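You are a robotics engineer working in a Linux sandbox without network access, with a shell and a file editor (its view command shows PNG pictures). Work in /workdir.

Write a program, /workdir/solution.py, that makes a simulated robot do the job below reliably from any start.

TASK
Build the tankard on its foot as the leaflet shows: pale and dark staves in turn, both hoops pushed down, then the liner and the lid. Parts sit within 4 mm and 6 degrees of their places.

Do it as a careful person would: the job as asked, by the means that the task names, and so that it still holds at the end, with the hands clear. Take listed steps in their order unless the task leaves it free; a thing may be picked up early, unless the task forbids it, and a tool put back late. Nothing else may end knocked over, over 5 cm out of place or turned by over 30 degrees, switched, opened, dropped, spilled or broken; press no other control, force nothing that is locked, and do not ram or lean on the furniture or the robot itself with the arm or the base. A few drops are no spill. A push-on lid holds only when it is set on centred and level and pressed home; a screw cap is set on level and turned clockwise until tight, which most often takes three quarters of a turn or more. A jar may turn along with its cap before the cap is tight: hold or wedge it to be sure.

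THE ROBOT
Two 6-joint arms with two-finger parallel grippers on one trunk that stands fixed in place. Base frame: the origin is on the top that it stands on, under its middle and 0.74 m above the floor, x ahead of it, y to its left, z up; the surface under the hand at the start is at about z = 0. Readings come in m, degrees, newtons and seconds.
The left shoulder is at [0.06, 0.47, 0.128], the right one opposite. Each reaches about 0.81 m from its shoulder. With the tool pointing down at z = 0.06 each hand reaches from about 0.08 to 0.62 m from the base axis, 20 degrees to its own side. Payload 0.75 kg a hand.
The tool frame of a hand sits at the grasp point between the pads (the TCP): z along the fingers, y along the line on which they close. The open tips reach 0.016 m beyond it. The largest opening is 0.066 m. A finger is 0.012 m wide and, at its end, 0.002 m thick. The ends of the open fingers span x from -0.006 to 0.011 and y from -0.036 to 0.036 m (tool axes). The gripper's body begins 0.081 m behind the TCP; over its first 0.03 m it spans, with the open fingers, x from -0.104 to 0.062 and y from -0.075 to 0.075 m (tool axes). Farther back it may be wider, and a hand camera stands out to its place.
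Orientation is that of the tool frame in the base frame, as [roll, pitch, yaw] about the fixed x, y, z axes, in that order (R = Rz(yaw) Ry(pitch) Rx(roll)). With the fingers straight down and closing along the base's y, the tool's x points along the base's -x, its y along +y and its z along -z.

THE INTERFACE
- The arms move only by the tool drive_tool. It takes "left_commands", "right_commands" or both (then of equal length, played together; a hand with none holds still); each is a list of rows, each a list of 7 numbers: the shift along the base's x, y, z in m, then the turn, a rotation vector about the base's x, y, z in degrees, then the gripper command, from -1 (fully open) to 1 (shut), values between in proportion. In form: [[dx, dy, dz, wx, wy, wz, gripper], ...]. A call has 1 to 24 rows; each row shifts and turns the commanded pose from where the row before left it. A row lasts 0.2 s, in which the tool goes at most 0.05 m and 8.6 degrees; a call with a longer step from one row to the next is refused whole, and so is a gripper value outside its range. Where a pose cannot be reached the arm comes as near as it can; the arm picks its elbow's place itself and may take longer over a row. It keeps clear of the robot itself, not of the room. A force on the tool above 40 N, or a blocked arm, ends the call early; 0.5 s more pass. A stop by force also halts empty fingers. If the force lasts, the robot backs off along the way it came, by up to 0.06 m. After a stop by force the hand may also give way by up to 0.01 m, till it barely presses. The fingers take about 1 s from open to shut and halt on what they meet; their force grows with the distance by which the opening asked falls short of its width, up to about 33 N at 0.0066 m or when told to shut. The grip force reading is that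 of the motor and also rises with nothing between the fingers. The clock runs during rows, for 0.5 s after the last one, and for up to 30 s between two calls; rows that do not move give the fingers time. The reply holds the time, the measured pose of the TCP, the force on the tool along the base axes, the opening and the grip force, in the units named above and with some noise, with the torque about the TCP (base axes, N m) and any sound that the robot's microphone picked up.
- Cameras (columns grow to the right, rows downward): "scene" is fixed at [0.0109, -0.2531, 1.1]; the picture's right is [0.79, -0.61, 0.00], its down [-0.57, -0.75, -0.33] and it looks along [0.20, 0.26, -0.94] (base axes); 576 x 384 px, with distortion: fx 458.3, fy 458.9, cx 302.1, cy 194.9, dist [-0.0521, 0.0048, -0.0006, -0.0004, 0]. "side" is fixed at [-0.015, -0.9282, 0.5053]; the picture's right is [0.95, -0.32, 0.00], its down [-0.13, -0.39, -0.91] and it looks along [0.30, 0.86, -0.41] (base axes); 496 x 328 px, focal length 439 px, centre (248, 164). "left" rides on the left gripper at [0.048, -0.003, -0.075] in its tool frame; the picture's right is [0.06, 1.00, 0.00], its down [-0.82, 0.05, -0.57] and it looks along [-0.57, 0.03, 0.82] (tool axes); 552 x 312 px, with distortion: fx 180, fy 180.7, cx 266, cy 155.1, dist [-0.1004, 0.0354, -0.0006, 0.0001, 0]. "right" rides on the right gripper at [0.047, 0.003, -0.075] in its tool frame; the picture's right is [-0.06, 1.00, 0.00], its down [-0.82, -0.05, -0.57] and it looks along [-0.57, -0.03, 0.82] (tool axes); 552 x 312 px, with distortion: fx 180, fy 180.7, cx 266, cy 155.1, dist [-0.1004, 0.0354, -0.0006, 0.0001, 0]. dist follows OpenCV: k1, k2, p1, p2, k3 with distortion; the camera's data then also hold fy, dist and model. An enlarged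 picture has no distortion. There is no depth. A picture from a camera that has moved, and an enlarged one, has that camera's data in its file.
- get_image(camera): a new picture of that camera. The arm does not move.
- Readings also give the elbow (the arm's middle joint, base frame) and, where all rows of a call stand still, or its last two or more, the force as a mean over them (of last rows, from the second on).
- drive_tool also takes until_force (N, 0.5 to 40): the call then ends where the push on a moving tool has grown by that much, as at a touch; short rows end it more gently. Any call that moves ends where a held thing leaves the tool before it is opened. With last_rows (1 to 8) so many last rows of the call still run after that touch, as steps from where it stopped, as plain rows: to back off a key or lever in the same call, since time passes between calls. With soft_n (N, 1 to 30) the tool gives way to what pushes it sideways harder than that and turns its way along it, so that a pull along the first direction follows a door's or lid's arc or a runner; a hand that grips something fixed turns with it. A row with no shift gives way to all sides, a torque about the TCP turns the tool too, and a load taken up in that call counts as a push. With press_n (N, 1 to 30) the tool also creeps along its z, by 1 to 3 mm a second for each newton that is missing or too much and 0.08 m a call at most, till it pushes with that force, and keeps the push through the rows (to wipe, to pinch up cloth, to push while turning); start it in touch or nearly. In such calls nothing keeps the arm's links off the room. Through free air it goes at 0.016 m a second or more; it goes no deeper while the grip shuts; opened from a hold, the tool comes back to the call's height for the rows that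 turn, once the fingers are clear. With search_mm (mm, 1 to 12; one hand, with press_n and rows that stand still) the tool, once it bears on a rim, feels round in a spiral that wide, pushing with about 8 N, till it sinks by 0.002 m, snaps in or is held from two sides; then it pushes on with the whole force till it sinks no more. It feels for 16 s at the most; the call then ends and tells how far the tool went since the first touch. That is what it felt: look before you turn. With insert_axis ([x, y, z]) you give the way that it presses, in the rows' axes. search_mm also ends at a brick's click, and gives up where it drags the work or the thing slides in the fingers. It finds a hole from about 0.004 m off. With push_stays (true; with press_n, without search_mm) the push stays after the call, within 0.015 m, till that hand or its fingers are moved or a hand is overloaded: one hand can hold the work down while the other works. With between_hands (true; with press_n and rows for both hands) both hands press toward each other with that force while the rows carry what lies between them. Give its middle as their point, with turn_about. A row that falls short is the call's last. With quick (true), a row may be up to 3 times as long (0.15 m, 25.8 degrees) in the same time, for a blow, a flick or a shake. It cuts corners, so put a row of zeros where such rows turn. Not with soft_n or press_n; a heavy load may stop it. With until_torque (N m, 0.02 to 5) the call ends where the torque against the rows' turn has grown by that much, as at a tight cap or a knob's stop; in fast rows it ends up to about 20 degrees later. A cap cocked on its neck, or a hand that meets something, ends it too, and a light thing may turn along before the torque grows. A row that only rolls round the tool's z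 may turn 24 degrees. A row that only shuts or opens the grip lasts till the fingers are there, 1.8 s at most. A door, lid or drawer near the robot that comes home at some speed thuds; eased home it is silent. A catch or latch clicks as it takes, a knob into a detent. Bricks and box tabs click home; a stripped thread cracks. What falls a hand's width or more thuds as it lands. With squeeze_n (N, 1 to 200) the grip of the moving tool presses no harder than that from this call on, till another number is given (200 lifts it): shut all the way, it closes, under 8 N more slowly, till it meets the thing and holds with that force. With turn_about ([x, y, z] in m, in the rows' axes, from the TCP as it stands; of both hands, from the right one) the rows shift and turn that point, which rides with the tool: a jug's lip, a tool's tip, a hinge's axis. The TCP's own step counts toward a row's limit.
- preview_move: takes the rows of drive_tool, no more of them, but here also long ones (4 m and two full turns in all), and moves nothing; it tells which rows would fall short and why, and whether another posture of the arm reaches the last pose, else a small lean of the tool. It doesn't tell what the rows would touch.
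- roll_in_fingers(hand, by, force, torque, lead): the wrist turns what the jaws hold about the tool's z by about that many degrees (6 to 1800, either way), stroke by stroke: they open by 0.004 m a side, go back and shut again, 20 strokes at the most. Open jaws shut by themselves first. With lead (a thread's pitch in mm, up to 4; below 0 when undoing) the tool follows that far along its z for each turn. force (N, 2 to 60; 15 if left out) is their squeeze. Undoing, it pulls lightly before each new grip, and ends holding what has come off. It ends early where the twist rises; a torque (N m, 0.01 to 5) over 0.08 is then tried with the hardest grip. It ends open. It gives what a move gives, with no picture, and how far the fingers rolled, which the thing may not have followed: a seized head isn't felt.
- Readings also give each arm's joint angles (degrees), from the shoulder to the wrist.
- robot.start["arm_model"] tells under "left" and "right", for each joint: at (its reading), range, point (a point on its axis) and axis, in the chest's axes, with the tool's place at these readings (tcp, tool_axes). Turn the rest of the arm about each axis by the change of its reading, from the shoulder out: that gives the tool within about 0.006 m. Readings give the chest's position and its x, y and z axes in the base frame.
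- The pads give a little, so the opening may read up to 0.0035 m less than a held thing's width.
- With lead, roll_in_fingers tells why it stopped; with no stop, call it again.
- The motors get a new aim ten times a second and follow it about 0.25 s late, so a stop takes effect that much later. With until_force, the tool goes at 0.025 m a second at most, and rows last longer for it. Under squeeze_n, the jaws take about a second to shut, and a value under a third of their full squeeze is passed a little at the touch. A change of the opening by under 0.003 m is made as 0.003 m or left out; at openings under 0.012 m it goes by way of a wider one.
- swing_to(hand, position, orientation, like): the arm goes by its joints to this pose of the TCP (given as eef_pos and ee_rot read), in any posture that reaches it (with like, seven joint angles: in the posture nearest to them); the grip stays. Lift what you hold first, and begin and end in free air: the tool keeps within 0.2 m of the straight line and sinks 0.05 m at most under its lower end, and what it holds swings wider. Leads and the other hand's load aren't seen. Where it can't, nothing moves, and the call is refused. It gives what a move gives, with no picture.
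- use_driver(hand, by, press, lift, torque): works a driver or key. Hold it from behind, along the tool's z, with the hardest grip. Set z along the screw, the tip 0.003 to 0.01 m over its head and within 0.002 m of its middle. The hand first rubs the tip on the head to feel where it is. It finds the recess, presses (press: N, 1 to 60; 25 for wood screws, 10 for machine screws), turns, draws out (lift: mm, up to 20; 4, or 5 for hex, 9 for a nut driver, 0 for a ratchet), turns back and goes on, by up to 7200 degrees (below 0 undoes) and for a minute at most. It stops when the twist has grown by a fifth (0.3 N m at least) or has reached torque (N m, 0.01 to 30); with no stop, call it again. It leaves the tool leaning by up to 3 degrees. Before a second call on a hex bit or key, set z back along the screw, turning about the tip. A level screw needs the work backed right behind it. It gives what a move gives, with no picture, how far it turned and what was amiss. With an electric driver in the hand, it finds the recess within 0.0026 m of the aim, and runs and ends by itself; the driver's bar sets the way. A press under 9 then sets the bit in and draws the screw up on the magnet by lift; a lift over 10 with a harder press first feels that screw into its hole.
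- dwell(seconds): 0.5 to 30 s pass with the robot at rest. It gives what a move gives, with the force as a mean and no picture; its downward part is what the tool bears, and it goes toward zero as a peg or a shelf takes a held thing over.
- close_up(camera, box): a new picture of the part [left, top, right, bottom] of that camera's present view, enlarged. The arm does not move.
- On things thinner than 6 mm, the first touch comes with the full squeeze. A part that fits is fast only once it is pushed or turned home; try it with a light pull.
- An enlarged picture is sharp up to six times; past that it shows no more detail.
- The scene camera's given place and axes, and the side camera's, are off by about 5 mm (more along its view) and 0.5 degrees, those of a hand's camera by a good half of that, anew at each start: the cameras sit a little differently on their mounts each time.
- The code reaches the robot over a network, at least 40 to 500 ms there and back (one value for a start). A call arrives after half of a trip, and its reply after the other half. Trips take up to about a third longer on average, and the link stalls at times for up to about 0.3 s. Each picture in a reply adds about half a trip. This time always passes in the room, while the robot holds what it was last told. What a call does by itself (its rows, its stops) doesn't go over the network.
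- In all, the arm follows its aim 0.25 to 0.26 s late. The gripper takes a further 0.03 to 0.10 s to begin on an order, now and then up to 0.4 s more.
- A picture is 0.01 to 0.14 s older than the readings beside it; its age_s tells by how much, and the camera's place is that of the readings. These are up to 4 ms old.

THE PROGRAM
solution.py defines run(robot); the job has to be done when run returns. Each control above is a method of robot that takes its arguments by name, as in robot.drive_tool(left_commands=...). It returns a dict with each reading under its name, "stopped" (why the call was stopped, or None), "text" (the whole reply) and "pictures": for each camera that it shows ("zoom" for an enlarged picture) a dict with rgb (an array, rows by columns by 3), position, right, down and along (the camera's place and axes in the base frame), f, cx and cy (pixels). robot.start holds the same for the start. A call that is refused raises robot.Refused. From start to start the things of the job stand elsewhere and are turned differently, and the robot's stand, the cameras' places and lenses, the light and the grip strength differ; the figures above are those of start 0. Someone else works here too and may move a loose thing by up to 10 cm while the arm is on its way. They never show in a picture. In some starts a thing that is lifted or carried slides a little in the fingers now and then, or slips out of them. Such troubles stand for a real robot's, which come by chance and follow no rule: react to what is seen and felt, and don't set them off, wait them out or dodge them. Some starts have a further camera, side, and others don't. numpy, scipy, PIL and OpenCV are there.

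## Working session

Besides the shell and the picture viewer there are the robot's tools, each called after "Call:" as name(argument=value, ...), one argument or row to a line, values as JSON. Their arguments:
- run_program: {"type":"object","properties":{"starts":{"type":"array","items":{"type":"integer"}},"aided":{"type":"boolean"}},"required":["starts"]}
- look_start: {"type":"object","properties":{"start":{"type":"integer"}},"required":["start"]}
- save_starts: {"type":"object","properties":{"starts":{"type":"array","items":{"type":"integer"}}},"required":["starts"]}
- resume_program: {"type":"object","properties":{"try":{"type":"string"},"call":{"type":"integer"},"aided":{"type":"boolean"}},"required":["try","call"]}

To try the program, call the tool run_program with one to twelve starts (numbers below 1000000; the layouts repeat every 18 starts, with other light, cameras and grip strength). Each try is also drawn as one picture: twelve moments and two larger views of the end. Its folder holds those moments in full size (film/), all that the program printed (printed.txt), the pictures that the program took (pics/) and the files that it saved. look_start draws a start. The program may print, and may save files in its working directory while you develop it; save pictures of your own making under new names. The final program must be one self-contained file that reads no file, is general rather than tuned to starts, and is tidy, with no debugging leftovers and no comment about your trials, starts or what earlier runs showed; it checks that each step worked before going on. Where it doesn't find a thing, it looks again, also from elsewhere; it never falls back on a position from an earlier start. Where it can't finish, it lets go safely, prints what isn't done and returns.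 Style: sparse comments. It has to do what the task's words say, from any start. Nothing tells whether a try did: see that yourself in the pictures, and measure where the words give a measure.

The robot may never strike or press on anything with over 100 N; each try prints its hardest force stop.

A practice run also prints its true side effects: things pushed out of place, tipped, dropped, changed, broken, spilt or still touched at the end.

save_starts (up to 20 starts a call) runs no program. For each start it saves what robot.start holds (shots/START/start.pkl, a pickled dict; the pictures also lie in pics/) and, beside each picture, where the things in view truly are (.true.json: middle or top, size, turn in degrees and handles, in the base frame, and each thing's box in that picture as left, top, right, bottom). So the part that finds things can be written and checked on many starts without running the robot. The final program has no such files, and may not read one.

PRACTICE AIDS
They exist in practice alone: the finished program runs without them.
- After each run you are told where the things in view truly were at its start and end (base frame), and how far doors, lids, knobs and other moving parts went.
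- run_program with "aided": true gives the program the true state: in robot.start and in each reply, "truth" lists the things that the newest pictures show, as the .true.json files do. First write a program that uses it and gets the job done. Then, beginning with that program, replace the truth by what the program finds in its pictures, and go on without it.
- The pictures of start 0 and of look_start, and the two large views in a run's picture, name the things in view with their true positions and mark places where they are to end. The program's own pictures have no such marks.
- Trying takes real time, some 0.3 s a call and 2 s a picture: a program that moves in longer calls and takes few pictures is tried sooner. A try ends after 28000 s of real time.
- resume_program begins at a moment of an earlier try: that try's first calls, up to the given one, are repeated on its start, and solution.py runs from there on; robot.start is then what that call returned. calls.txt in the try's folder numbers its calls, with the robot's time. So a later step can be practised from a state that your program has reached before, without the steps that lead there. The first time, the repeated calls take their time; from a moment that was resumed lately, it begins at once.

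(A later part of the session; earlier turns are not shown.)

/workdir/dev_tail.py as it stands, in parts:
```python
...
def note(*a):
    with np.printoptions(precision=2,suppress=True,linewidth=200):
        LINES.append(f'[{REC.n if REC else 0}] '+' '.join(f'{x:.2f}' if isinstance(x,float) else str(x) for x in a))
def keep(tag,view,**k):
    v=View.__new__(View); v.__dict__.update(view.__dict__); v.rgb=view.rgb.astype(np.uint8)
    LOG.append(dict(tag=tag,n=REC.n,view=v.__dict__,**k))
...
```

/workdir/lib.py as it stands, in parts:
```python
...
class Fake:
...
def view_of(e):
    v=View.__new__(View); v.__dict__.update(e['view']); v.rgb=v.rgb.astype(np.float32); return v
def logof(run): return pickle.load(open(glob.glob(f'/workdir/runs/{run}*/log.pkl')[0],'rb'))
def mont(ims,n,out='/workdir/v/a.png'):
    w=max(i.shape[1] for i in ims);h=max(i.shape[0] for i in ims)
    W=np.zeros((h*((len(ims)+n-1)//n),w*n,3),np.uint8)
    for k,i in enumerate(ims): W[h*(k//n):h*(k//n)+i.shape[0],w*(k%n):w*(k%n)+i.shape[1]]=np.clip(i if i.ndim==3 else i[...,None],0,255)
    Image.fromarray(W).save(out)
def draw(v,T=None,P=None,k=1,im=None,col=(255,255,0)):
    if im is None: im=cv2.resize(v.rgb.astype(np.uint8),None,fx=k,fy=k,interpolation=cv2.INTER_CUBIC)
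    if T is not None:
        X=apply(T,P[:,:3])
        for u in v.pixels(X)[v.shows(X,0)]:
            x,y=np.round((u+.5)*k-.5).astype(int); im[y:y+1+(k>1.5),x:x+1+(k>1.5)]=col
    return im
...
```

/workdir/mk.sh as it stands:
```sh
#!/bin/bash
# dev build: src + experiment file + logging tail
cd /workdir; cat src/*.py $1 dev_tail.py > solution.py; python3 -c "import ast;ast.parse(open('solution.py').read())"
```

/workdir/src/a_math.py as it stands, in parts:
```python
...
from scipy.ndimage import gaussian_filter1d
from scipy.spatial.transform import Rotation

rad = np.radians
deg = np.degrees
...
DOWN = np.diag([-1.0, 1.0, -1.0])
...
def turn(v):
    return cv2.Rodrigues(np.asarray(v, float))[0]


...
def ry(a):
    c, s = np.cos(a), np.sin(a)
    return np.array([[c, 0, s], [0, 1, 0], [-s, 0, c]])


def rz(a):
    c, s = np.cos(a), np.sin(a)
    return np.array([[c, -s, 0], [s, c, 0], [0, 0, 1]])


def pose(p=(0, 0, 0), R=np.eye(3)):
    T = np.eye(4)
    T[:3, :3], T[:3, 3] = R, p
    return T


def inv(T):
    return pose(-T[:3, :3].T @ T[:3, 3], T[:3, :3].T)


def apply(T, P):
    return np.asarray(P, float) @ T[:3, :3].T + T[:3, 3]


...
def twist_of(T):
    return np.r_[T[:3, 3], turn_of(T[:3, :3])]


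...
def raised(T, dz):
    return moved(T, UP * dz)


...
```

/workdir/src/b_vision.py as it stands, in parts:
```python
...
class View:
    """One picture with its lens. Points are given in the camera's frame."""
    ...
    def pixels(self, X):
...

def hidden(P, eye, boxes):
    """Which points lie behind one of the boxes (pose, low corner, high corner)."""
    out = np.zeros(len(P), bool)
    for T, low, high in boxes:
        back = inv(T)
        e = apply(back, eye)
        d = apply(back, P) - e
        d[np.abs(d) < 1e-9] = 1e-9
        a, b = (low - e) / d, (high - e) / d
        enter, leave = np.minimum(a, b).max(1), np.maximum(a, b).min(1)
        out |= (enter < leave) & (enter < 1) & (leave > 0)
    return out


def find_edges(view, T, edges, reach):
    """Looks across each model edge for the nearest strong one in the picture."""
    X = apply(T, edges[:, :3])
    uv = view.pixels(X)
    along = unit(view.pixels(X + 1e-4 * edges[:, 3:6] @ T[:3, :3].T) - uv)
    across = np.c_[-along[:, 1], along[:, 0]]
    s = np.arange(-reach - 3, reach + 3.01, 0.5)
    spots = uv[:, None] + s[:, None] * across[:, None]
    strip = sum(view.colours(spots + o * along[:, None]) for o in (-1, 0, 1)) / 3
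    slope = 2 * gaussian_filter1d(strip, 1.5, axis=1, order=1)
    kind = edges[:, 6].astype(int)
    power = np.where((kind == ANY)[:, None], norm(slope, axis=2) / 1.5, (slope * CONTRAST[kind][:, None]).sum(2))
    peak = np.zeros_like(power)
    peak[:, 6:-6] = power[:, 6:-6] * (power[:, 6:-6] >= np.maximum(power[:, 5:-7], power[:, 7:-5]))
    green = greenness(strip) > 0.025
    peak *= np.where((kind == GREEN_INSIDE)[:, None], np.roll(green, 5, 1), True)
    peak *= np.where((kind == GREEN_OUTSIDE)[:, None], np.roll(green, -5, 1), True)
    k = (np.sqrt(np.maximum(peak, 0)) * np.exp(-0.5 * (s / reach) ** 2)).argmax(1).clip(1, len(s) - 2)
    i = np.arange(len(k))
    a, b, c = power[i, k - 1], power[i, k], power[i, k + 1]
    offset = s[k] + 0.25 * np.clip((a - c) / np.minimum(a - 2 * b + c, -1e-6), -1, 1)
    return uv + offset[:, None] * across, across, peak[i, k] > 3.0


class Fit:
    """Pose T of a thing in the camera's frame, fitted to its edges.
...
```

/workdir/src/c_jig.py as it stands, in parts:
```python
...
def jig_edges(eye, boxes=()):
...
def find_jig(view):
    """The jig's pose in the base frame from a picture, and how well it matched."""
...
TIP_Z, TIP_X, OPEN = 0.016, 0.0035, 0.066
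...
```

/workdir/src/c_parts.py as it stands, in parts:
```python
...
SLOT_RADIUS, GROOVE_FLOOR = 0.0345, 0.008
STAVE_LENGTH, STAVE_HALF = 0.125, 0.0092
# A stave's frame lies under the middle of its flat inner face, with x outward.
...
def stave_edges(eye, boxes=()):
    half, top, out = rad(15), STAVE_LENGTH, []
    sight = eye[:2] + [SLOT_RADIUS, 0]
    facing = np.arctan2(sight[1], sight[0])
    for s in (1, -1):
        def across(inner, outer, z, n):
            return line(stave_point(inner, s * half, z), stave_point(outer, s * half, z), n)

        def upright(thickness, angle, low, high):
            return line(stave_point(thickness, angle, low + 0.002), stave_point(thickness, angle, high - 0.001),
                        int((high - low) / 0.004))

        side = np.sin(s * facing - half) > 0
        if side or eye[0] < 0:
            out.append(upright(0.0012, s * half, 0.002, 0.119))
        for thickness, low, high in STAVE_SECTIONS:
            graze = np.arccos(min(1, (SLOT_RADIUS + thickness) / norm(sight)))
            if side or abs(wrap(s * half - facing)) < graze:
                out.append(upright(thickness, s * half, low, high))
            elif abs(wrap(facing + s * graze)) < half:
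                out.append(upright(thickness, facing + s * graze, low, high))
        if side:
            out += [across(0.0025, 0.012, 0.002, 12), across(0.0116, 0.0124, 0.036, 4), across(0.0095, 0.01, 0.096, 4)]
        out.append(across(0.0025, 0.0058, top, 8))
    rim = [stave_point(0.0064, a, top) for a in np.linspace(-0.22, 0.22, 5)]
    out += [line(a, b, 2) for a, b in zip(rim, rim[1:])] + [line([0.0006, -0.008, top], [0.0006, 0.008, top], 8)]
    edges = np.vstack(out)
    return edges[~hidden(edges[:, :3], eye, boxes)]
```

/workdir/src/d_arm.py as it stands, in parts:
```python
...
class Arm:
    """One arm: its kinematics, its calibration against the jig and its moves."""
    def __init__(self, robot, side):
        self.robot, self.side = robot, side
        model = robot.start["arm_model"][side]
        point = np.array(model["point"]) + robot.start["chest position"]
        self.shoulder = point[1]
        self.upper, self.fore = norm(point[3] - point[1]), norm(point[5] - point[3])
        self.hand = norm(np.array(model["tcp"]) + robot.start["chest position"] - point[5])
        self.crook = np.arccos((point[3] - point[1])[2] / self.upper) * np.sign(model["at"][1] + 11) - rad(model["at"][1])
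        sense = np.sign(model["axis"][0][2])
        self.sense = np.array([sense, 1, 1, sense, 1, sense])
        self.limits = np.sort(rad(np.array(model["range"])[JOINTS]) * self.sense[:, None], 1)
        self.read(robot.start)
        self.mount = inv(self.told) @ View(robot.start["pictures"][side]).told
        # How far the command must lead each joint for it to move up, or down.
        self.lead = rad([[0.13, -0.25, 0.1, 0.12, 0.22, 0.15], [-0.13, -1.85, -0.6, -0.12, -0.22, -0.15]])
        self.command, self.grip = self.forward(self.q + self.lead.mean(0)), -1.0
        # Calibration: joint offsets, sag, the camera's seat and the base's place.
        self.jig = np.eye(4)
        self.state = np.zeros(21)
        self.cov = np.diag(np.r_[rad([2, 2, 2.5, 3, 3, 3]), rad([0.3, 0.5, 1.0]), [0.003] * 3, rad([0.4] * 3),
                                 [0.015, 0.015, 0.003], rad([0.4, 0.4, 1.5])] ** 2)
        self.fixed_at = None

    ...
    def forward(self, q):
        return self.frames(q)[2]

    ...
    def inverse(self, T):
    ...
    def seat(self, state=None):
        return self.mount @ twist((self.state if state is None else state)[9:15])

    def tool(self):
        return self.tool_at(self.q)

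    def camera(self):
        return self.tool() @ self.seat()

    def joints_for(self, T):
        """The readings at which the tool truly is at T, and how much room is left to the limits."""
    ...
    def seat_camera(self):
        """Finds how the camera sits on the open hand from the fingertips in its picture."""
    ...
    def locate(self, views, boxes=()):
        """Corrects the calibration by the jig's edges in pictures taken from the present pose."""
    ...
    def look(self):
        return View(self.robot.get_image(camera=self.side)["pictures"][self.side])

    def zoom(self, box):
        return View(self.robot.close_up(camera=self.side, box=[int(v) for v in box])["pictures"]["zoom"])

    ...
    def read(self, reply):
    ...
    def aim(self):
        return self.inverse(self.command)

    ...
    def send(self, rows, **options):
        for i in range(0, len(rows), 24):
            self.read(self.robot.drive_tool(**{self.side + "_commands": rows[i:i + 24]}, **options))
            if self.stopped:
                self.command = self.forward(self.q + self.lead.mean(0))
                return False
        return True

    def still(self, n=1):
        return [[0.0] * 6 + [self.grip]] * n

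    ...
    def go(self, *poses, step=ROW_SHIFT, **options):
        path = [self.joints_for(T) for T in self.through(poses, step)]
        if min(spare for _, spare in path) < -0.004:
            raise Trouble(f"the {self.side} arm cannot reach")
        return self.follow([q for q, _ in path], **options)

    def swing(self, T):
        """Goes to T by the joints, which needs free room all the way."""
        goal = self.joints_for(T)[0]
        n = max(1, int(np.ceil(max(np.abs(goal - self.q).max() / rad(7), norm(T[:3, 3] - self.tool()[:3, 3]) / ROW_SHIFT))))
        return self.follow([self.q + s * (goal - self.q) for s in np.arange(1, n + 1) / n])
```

View /workdir/v/a.png

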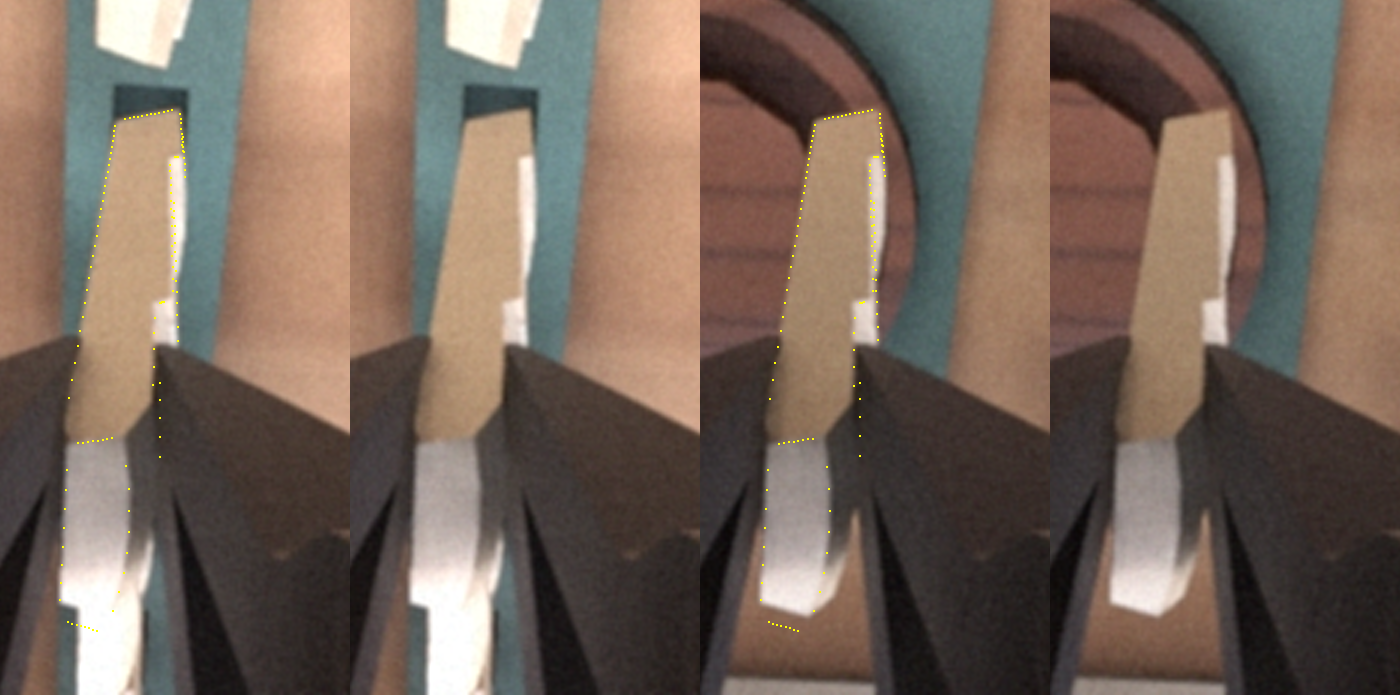

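```bash
cd /workdir; python3 - <<'E'
s=open('src/c_parts.py').read()
s=s.replace("        out.append(across(0.0025, 0.0058, top, 8))","        out.append(across(0.0025, 0.0058, top, 8) - [0, s * TOP_TAPER, 0, 0, 0, 0, 0])")
s=s.replace("STAVE_LENGTH, STAVE_HALF = 0.125, 0.0092","STAVE_LENGTH, STAVE_HALF, TOP_TAPER = 0.125, 0.0092, 0.0008")
open('src/c_parts.py','w').write(s)
E
cat > t2.py <<'E'
import lib
from lib import *
L=logof('007')
S=pose([-0.0675,0.1382,0.004],rz(rad(90)))
for tp in (0,.0004,.0007,.001,.0013):
  lib.TOP_TAPER=tp
  for i in (1,2,3,5):
    v=view_of(L[i]); T=inv(L[min(i,2)]['cam'])@S
    fs=[Fit([v],stave_edges,T,[.004]*3+[rad(3),rad(1.5),rad(2)],(9,6,4,3,2),T@pose(d)) for d in itertools.product((-.002,.002),(-.003,0,.003),(-.003,0,.003))]
    f=max(fs,key=lambda f:f.count); print(tp,i,f.count,round(f.share,2),f.x*[1e3,1e3,1e3,57,57,57])
E
python3 t2.py
```

```text
0 1 95 0.69 [ 0.16 -2.93 -1.46  1.64 -0.45  1.36]
0 2 83 0.61 [-1.03 -2.35 -0.78  1.95 -0.81 -0.17]
0 3 114 0.83 [-2.46 -4.16  4.14 -0.08 -0.15 -1.56]
0 5 105 0.77 [-2.55 -4.72  1.63 -0.24 -0.09 -1.51]
0.0004 1 96 0.7 [-0.04 -3.73  0.24  0.68 -0.46 -0.26]
0.0004 2 86 0.63 [-0.98 -4.23  0.96  0.52 -0.87 -0.11]
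0.0004 3 114 0.83 [-2.48 -4.36  3.17 -0.11 -0.14 -1.71]
0.0004 5 114 0.83 [-2.48 -4.74  1.33  0.12 -0.09 -1.12]
0.0007 1 98 0.72 [-0.12 -4.42  1.72 -0.12 -0.44 -0.64]
0.0007 2 95 0.69 [-1.04 -4.8   2.28 -0.16 -0.86 -0.43]
0.0007 3 117 0.85 [-2.51 -4.45  2.75 -0.16 -0.13 -1.84]
0.0007 5 117 0.85 [-2.57 -4.54  2.37 -0.09 -0.07 -1.55]
0.001 1 100 0.73 [-0.1  -4.44  3.6  -0.7  -0.42 -0.41]
0.001 2 91 0.66 [-1.06 -4.64  2.96 -0.21 -0.86 -0.58]
0.001 3 111 0.81 [-2.49 -4.31  3.86 -0.46 -0.14 -1.7 ]
0.001 5 114 0.83 [-2.58 -4.3   3.82 -0.42 -0.07 -1.62]
0.0013 1 91 0.66 [-0.08 -4.38  5.57 -1.27 -0.42 -0.38]
0.0013 2 92 0.67 [-1.06 -4.59  3.76 -0.35 -0.86 -0.55]
0.0013 3 109 0.8 [-2.47 -4.55  2.47 -0.4  -0.16 -1.73]
0.0013 5 113 0.82 [-2.58 -4.27  3.72 -0.22 -0.07 -1.61]
```

```bash
cd /workdir; sed -i 's/0.125, 0.0092, 0.0008/0.125, 0.0092, 0.0006/' src/c_parts.py; cat > t2.py <<'E'
from lib import *
L=logof('007')
ims=[]
for i in (0,4):
    v=view_of(L[i]); T=inv(L[i]['cam'])
    im=draw(v,T,jig_edges(L[i]['cam'][:3,3]),k=3)
    for x in (-.1125,-.0675,-.0225,.0225,.0675,.1125):
        S=pose([x,0.1382,0.004],rz(rad(90)))
        draw(v,T@S,stave_edges(inv(T@S)[:3,3]),k=3,im=im,col=(255,0,0))
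    ims.append(im)
mont(ims[:1],1)
E
python3 t2.py
```

```text
(no output)
```

View /workdir/v/a.png

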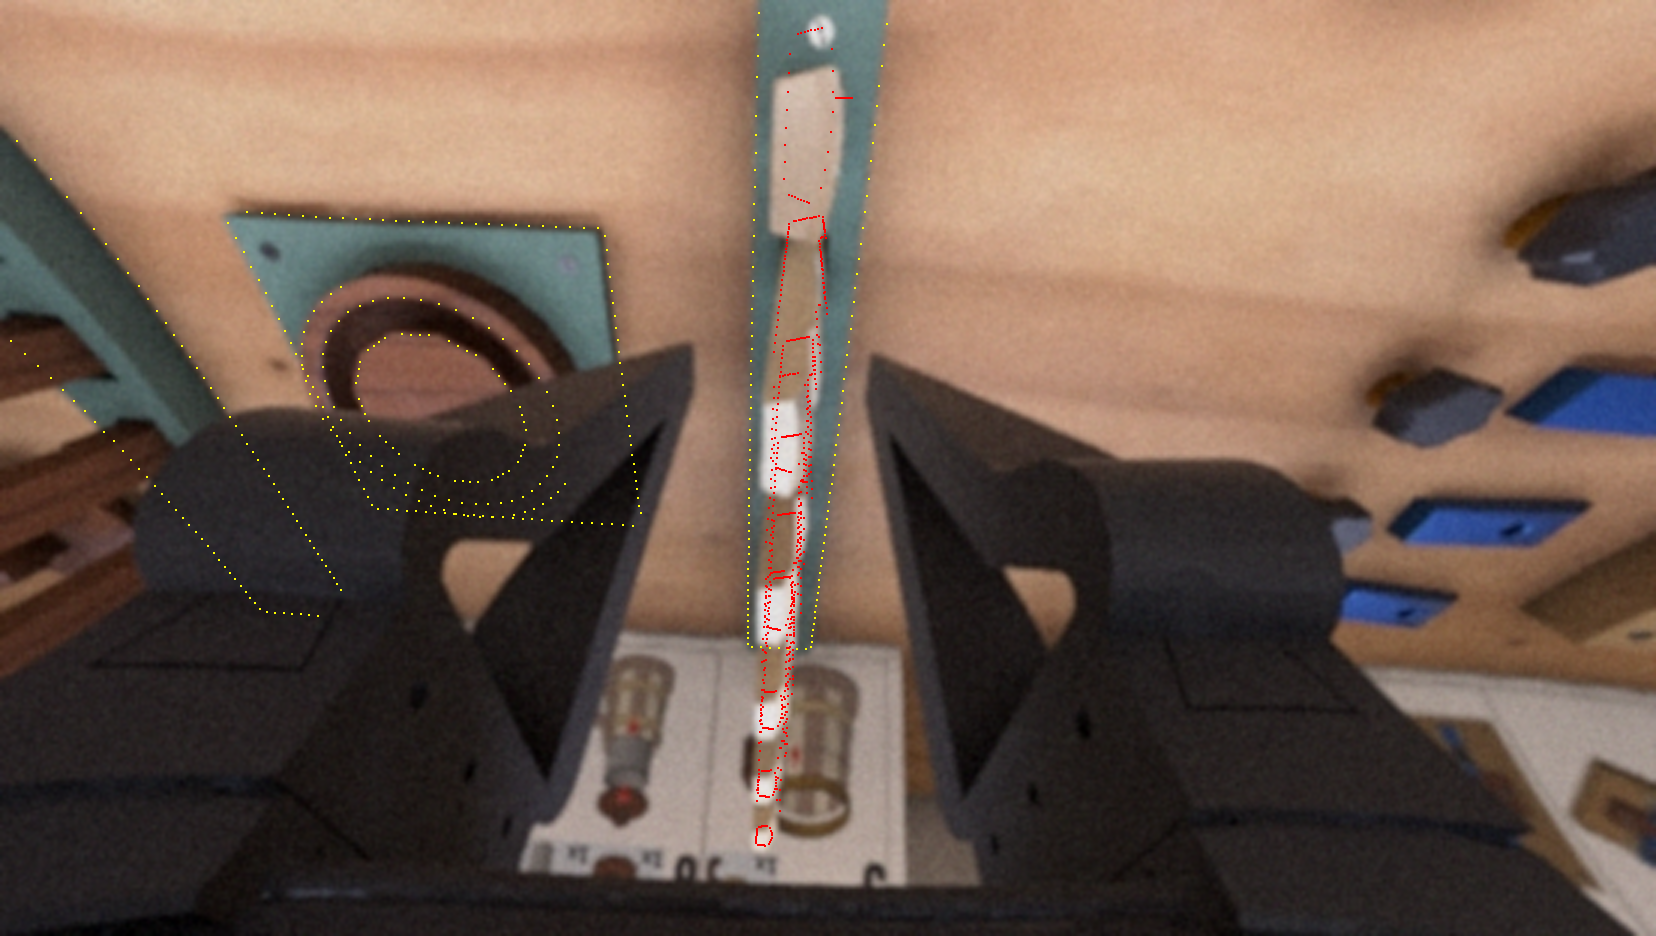

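```bash
cd /workdir; python3 - <<'E'
s=open('src/d_arm.py').read()
s=s.replace("""        self.lead = rad([[0.13, -0.25, 0.1, 0.12, 0.22, 0.15], [-0.13, -1.85, -0.6, -0.12, -0.22, -0.15]])
        self.command, self.grip = self.forward(self.q + self.lead.mean(0)), -1.0""","""        self.lead = rad([[0.1, -0.05, -0.05, 0.07, 0.1, 0.1], [-0.1, -1.3, -0.45, -0.07, -0.1, -0.1]])
        self.command, self.grip = self.forward(self.q - rad([0, 0.45, 0.21, 0, 0, 0])), -1.0""")
s=s.replace("self.command = self.forward(self.q + self.lead.mean(0))\n                return False","self.command = self.told\n                return False")
open('src/d_arm.py','w').write(s)
E
cat > e4.py <<'E'

def main(robot):
    A={h:Arm(robot,h) for h in ('left','right')}
    J,_=find_jig(View(robot.start['pictures']['scene']))
    for h,s in (('left',1),('right',-1)):
        a=A[h]; a.jig=J; a.seat_camera(); a.go(pose([-0.08,s*0.3,0.22],DOWN))
    for h,s in (('left',1),('right',-1)):
        a=A[h]
        for p,yaw,tilt in (([-.06,.13,.2],0,0),([-.03,.1,.19],-60,0),([-.1,.1,.19],-10,-20),([-.07,.14,.16],0,-20),([.03,.14,.17],0,-20),([0.0,.14,.17],-170,-15),
                           ([.0,.04,.16],-30,-20),([.03,0,.16],-80,-25),([-.04,0,.16],-90,-20),([-.03,.03,.16],30,0),([-.02,.04,.16],-140,0),([-.03,.0,.12],-55,-30),([-.16,.06,.17],-20,-10)):
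            T=pose([p[0],s*p[1],p[2]],rz(rad(s*yaw))@DOWN@ry(rad(tilt)))
            if a.joints_for(T)[1]<0: note('skip',p); continue
            a.go(raised(a.tool(),max(0,.17-a.tool()[2,3]))); a.swing(raised(T,max(0,.17-p[2]))); a.go(T); a.send(a.still(2))
            note('lag',a.way,deg(a.aim()-a.q))
            v=a.look(); t0=a.tool(); f=a.locate([v]); note(h,f and (f.count,round(f.share,2)),twist_of(inv(t0)@a.tool())*[1e3,1e3,1e3,57,57,57])
            keep('n',v,cam=a.camera(),q=a.q.copy(),side=h,arm=dict(state=a.state.copy(),mount=a.mount,jig=a.jig))
            u=v.pixels(apply(inv(a.camera()),[0,0,.02]))
            u=np.clip(u,[110,62],[441,249])
            keep('z',a.zoom([u[0]-110,u[1]-62,u[0]+110,u[1]+62]))
        a.go(raised(a.tool(),.03)); a.swing(pose([-0.08,s*0.3,0.22],DOWN))
E
./mk.sh e4.py
```

```text
(no output)
```

Call:
run_program(
  starts=[0],
)

```text
start 0: the program ran to its end; ended at 193 s after 169 calls; force stops 0; side effects: none; picture: runs/011_start0/film.png
truly, at the start (base frame, m): pale stave middle [0.212, 0.105, 0.067], turned -180.0 degrees; pale stave middle [0.257, 0.105, 0.067], turned -180.0 degrees; pale stave middle [0.302, 0.105, 0.067], turned -180.0 degrees; pale stave middle [0.347, 0.105, 0.067], turned -180.0 degrees; pale stave middle [0.392, 0.105, 0.067], turned -180.0 degrees; pale stave middle [0.437, 0.105, 0.067], turned -180.0 degrees; dark stave middle [0.213, -0.184, 0.067], turned 0.0 degrees; dark stave middle [0.258, -0.184, 0.067], turned 0.0 degrees; dark stave middle [0.303, -0.184, 0.067], turned 0.0 degrees; dark stave middle [0.348, -0.184, 0.067], turned 0.0 degrees; dark stave middle [0.393, -0.184, 0.067], turned 0.0 degrees; dark stave middle [0.438, -0.184,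 0.067], turned 0.0 degrees; plain hoop middle [0.119, 0.286, 0.008], turned 166.0 degrees; handle hoop middle [0.339, -0.383, 0.016], turned -160.0 degrees; steel liner middle [0.329, 0.244, 0.064], turned 71.0 degrees; tankard lid middle [0.498, -0.362, 0.022], turned -164.0 degrees
truly, at the end (base frame, m): pale stave middle [0.212, 0.105, 0.067], turned -180.0 degrees; pale stave middle [0.257, 0.105, 0.067], turned -180.0 degrees; pale stave middle [0.302, 0.105, 0.067], turned -180.0 degrees; pale stave middle [0.347, 0.105, 0.067], turned -180.0 degrees; pale stave middle [0.392, 0.105, 0.067], turned -180.0 degrees; pale stave middle [0.437, 0.105, 0.067], turned -180.0 degrees; dark stave middle [0.213, -0.184, 0.067], turned 0.0 degrees; dark stave middle [0.258, -0.184, 0.067], turned 0.0 degrees; dark stave middle [0.303, -0.184, 0.067], turned 0.0 degrees; dark stave middle [0.348, -0.184, 0.067], turned 0.0 degrees; dark stave middle [0.393, -0.184, 0.067], turned 0.0 degrees; dark stave middle [0.438, -0.184, 0.067], turned 0.0 degrees; plain hoop middle [0.119, 0.286, 0.008], turned 166.0 degrees; handle hoop middle [0.339, -0.383, 0.016], turned -160.0 degrees; steel liner middle [0.329, 0.244, 0.064], turned 71.0 degrees; tankard lid middle [0.498, -0.362, 0.022], turned -164.0 degrees
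```

```bash
cd /workdir; cat runs/011*/log.txt | cut -c1-150; cat > t2.py <<'E'
from lib import *
L=logof('011')
ims=[]
for i in (0,6,8,12,22,24):
    v=view_of(L[i]); T=inv(L[i]['cam'])
    ims.append(draw(v,T,jig_edges(L[i]['cam'][:3,3]),k=1))
    ims.append(draw(view_of(L[i+1]),T,jig_edges(L[i]['cam'][:3,3]),k=1))
mont(ims,4)
E
python3 t2.py
```

```text
[8] lag [ 0.  1. -1. -1.  1.  1.] [-0.1   0.8  -0.99 -0.06  0.5   0.04]
[9] left (280, 0.6) [ 0.31  1.64  0.84 -1.7   0.41  1.97]
[14] lag [-1. -1.  0.  1. -1.  0.] [-0.36 -1.06 -0.09  0.63 -0.48 -0.09]
[15] left (330, 0.7) [ 0.03 -0.67  0.31 -0.12 -0.03 -0.01]
[20] lag [ 0. -1.  1.  0.  0. -1.] [-0.22 -1.53 -0.03  0.32 -0.11 -0.74]
[21] left (253, 0.54) [ 2.01  0.96  1.19  0.35 -0.12 -0.13]
[26] lag [ 1.  1.  1.  0. -1. -1.] [ 0.27  0.49 -0.16 -0.16 -0.21  0.29]
[27] left (275, 0.66) [ 0.47  0.57 -1.47 -0.14  0.08 -0.02]
[32] lag [ 0.  1. -1.  0.  0.  0.] [ 0.1   0.44 -0.75 -0.09 -0.07  0.11]
[33] left (149, 0.77) [-0.48  1.02 -0.57 -0.13 -0.18  0.02]
[39] lag [-1. -1.  1.  0. -1.  1.] [-0.18 -2.55  1.7  -0.04 -2.18  0.44]
[40] left (243, 0.64) [-0.11 -0.08 -0.18 -0.31  0.1   0.35]
[45] lag [ 0.  1.  1.  1. -1. -1.] [-0.14 -0.06 -0.46  0.7   0.19 -0.78]
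[46] left (231, 0.62) [-0.31  0.81  1.77  0.03  0.19 -0.08]
[51] lag [-1.  1.  1.  1. -1.  0.] [-0.46 -0.07  0.2   0.88 -0.83 -0.42]
[52] left (189, 0.7) [ 0.2  -0.48 -0.32  0.11  0.05  0.09]
[57] lag [-1. -1.  1.  1. -1.  0.] [-0.38 -2.14  0.3   0.65 -0.89 -0.51]
[58] left (219, 0.73) [-0.28  0.01  0.53  0.01 -0.06 -0.01]
[63] lag [ 1.  1.  1. -1. -1.  1.] [ 0.25 -0.07 -0.12 -0.5  -0.27  0.12]
[64] left (293, 0.68) [-0.79  1.1   0.39  0.04 -0.05 -0.29]
[70] lag [-1. -1.  1.  1. -1.  0.] [-0.46 -2.95  1.66  0.62 -1.81 -0.07]
[71] left (292, 0.68) [-1.66 -0.43 -0.36 -0.14  0.1  -0.01]
[76] lag [-1.  1.  1.  1. -1. -1.] [-0.4   0.32 -0.09  1.26 -0.53 -1.35]
[77] left (207, 0.63) [-0.9   0.92  0.35 -0.08  0.02  0.09]
[82] lag [ 1.  1. -1. -1.  1.  1.] [ 0.28  0.48 -0.83 -0.31  0.26  0.17]
[83] left (221, 0.44) [ 0.75 -0.91  0.39 -0.26 -0.15 -0.17]
[90] lag [ 1.  1. -1.  0.  1.  1.] [ 0.14  0.7  -1.08  0.06  0.22  0.34]
[91] right (260, 0.55) [ 5.27  2.47  0.51  1.46 -0.8  -1.84]
[96] lag [ 1. -1.  1. -1. -1. -1.] [ 0.27 -1.    0.   -0.35 -0.28  0.09]
[97] right (336, 0.71) [ 0.83 -0.44 -0.63  0.23 -0.08  0.05]
[102] lag [-1. -1.  1.  0. -1.  0.] [-0.18 -1.22 -0.08 -0.12 -0.38  0.16]
[103] right (250, 0.54) [ 0.31  1.25  1.4   0.2  -0.09 -0.14]
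[108] lag [-1.  1.  1. -1. -1.  1.] [-0.23  0.48 -0.03 -0.   -0.41 -0.11]
[109] right (293, 0.69) [ 0.49 -0.45 -1.32  0.25  0.06  0.13]
[114] lag [ 0. -1.  1. -1.  1.  0.] [ 0.05 -1.21 -0.03 -0.28  0.34  0.17]
[115] right (160, 0.78) [-0.07 -0.79  0.12  0.16 -0.08 -0.01]
[121] lag [ 1. -1.  1.  1. -1. -1.] [ 0.14 -1.9   0.71  0.37 -1.35 -0.34]
[122] right (255, 0.67) [-0.42  0.3   0.17  0.1  -0.1  -0.45]
[128] lag [ 1.  1.  1. -1. -1.  1.] [ 0.26  0.14 -0.03 -0.58 -0.26  0.82]
[129] right (246, 0.68) [-0.23  0.32  0.98 -0.17 -0.03  0.21]
[134] lag [ 1.  1.  1. -1. -1. -1.] [ 0.24  0.05  0.1  -0.39 -0.66  0.05]
[135] right (175, 0.65) [ 0.44  0.8  -0.02 -0.14  0.04 -0.17]
[140] lag [ 1.  1.  1. -1. -1.  0.] [ 0.47  0.04 -0.11 -0.74 -0.66  0.49]
[141] right (216, 0.7) [-0.08 -0.02 -0.17 -0.   -0.06  0.05]
[146] lag [-1.  1.  1.  1. -1. -1.] [-0.25  0.27 -0.26  0.52 -0.08 -0.44]
[147] right (297, 0.68) [-0.89 -0.43  0.52 -0.13 -0.1   0.25]
[153] lag [ 1.  1.  1. -1. -1. -1.] [ 0.2  -0.1   0.44 -0.52 -1.28 -0.23]
[154] right (292, 0.68) [-1.42  0.37 -0.52  0.12 -0.01  0.03]
[159] lag [-1.  1.  1. -1. -1.  1.] [-0.08  0.43 -0.3  -0.55 -0.2   0.27]
[160] right (212, 0.65) [-0.91 -0.55  0.52  0.09  0.12 -0.19]
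[165] lag [ 0.  1.  0.  1.  1. -1.] [-0.03  0.57 -0.35  0.15  0.37 -0.22]
[166] right (229, 0.46) [ 0.11  1.11 -0.73  0.07 -0.04  0.3 ]
```

View /workdir/v/a.png

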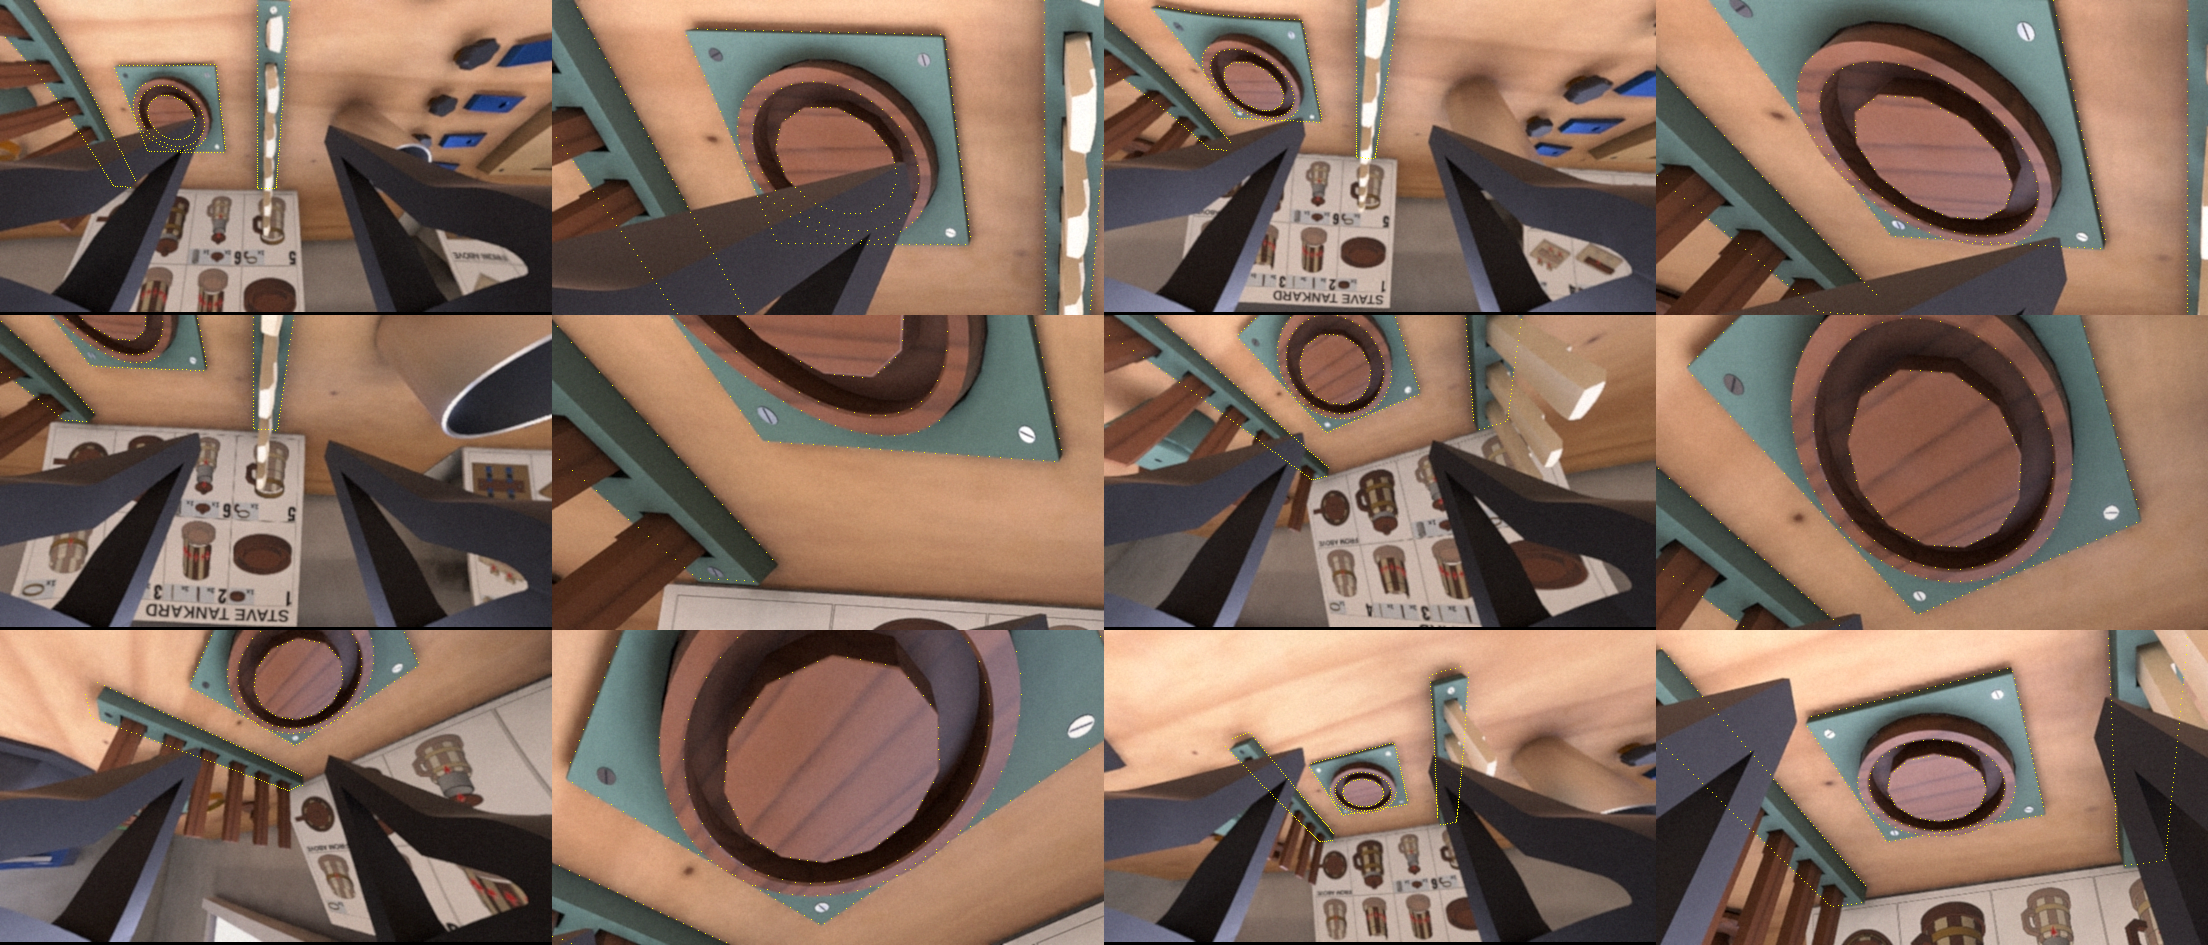

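```bash
cd /workdir; cat > t3.py <<'E'
from lib import *
import re
from scipy.optimize import least_squares
L=[e for e in logof('011') if e['tag']=='n']
rows=[l for l in open(glob.glob('runs/011*/log.txt')[0]) if ' lag ' in l]
for side in ('left','right'):
    a=Arm(Fake(0),side); D=[]
    for e,l in zip(L,rows):
        if e['side']==side:
            w,lag=[np.array(x.split(),float) for x in re.findall(r'\[([^\]]*)\]',l)[1:]]; D.append((e['q'],w,rad(lag)))
    def lags(x,q,lag):
        C=a.forward(q+lag); C=pose(C[:3,3]+x[:3]*1e-3,C[:3,:3]@turn(rad(x[3:6]))); return deg(a.inverse(C)-q)
    def res(x): return np.concatenate([lags(x,q,lag)-x[6:12]-x[12:18]*w for q,w,lag in D]+[x[:3]*.01,x[[6,9,10,11]]*3])
    s=least_squares(res,np.zeros(18),loss='soft_l1',f_scale=.2); x=s.x
    print(side,'dp',x[:3],'dr',x[3:6],'mid',x[6:12],'half',x[12:],'sd',s.fun[:6*len(D)].reshape(-1,6).std(0))
    C=a.command; C=pose(C[:3,3]+x[:3]*1e-3,C[:3,:3]@turn(rad(x[3:6]))); print(' true initial cmd - q',deg(a.inverse(C)-a.q),C[:3,3]*1e3,a.told[:3,3]*1e3)
E
python3 t3.py
```

```text
left dp [0.21 0.29 4.55] dr [ 0.54 -0.34  0.03] mid [ 0.01 -1.15 -0.53  0.01 -0.    0.  ] half [0.17 0.97 0.33 0.14 0.23 0.25] sd [0.1  0.31 0.16 0.18 0.19 0.25]
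 true initial cmd - q [ 0.07 -0.88 -0.42 -0.05  0.    0.09] [339.36 101.77 224.67] [339.2 101.4 215.4]
right dp [-0.62 -0.98  2.93] dr [-0.35 -0.23 -0.01] mid [-0.   -0.96 -0.43  0.01  0.   -0.  ] half [0.13 0.78 0.49 0.17 0.3  0.25] sd [0.06 0.17 0.12 0.16 0.1  0.24]
 true initial cmd - q [-0.05 -0.9  -0.17  0.05 -0.01 -0.05] [ 314.67 -162.65  267.16] [ 315.6 -161.3  260. ]
```

```bash
cd /workdir; python3 - <<'E'
s=open('src/d_arm.py').read()
s=s.replace("""rad([[0.1, -0.05, -0.05, 0.07, 0.1, 0.1], [-0.1, -1.3, -0.45, -0.07, -0.1, -0.1]])""","rad([[0.14, -0.3, -0.1, 0.14, 0.22, 0.2], [-0.14, -1.9, -0.8, -0.14, -0.22, -0.2]])")
s=s.replace("self.forward(self.q - rad([0, 0.45, 0.21, 0, 0, 0]))","self.forward(self.q - rad([0, 0.87, 0.38, 0, 0, 0]))")
open('src/d_arm.py','w').write(s)
s=open('src/b_vision.py').read()
a=s.index("def hidden("); b=s.index("def find_edges")
s=s[:a]+'''def solid(T, corners):
    """The convex hull of some points of a thing at T, as planes."""
    return np.unique(ConvexHull(corners).equations.round(7), axis=0) @ inv(T)


def hidden(P, eye, solids):
    """Which points lie behind one of the solids."""
    out = np.zeros(len(P), bool)
    for planes in solids:
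        rate = (P - eye) @ planes[:, :3].T
        t = -(planes[:, :3] @ eye + planes[:, 3]) / np.where(np.abs(rate) < 1e-9, 1e-9, rate)
        enter, leave = np.where(rate < 0, t, 0).max(1).clip(0), np.where(rate < 0, 1, t).min(1).clip(None, 1)
        out |= enter < leave
    return out


'''+s[b:]
open('src/b_vision.py','w').write(s)
s=open('src/a_math.py').read()
s=s.replace("from scipy.spatial.transform","from scipy.spatial import ConvexHull\nfrom scipy.spatial.transform")
open('src/a_math.py','w').write(s)
s=open('src/c_jig.py').read()
s+='''

def finger_corners(width, side, length=0.097):
    s = np.array([0, length]).repeat(4)
    x, back = np.tile([-1, 1], 4), np.tile([0, 0, 1, 1], 2)
    return np.c_[TIP_X + x * (0.005 + 0.28 * s), side * (width / 2 + 0.02 * s + back * (0.002 + 0.33 * s)), TIP_Z - s]
'''
open('src/c_jig.py','w').write(s)
E
cat > t2.py <<'E'
from lib import *
ims=[]
for e,w,n in ((logof('011')[0],.066,0),(logof('007')[0],.035,16),(logof('007')[4],.008,16)):
    v=view_of(e); a=Arm(Fake(n),'left')
    class R:
        def get_image(s,camera): return Fake(n).start
    a.robot=R(); a.seat_camera(); C=a.seat()
    u=np.mgrid[0:312,0:552][::-1].reshape(2,-1).T.astype(np.float32)
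    K=np.array([[v.f[0],0,v.c[0]],[0,v.f[1],v.c[1]],[0,0,1]])
    xy=cv2.undistortPoints(u[:,None],K,v.dist)[:,0]
    P=apply(C,np.c_[xy,np.ones(len(xy))]*.5)
    m=hidden(P,C[:3,3],[solid(np.eye(4),finger_corners(w,s)) for s in (1,-1)]).reshape(312,552)
    im=draw(v,k=2); m=cv2.resize(m.astype(np.uint8),None,fx=2,fy=2); im[(m-cv2.erode(m,np.ones((3,3))))>0]=(255,255,0); ims.append(im)
mont(ims,2)
E
python3 t2.py
```

```text
(no output)
```

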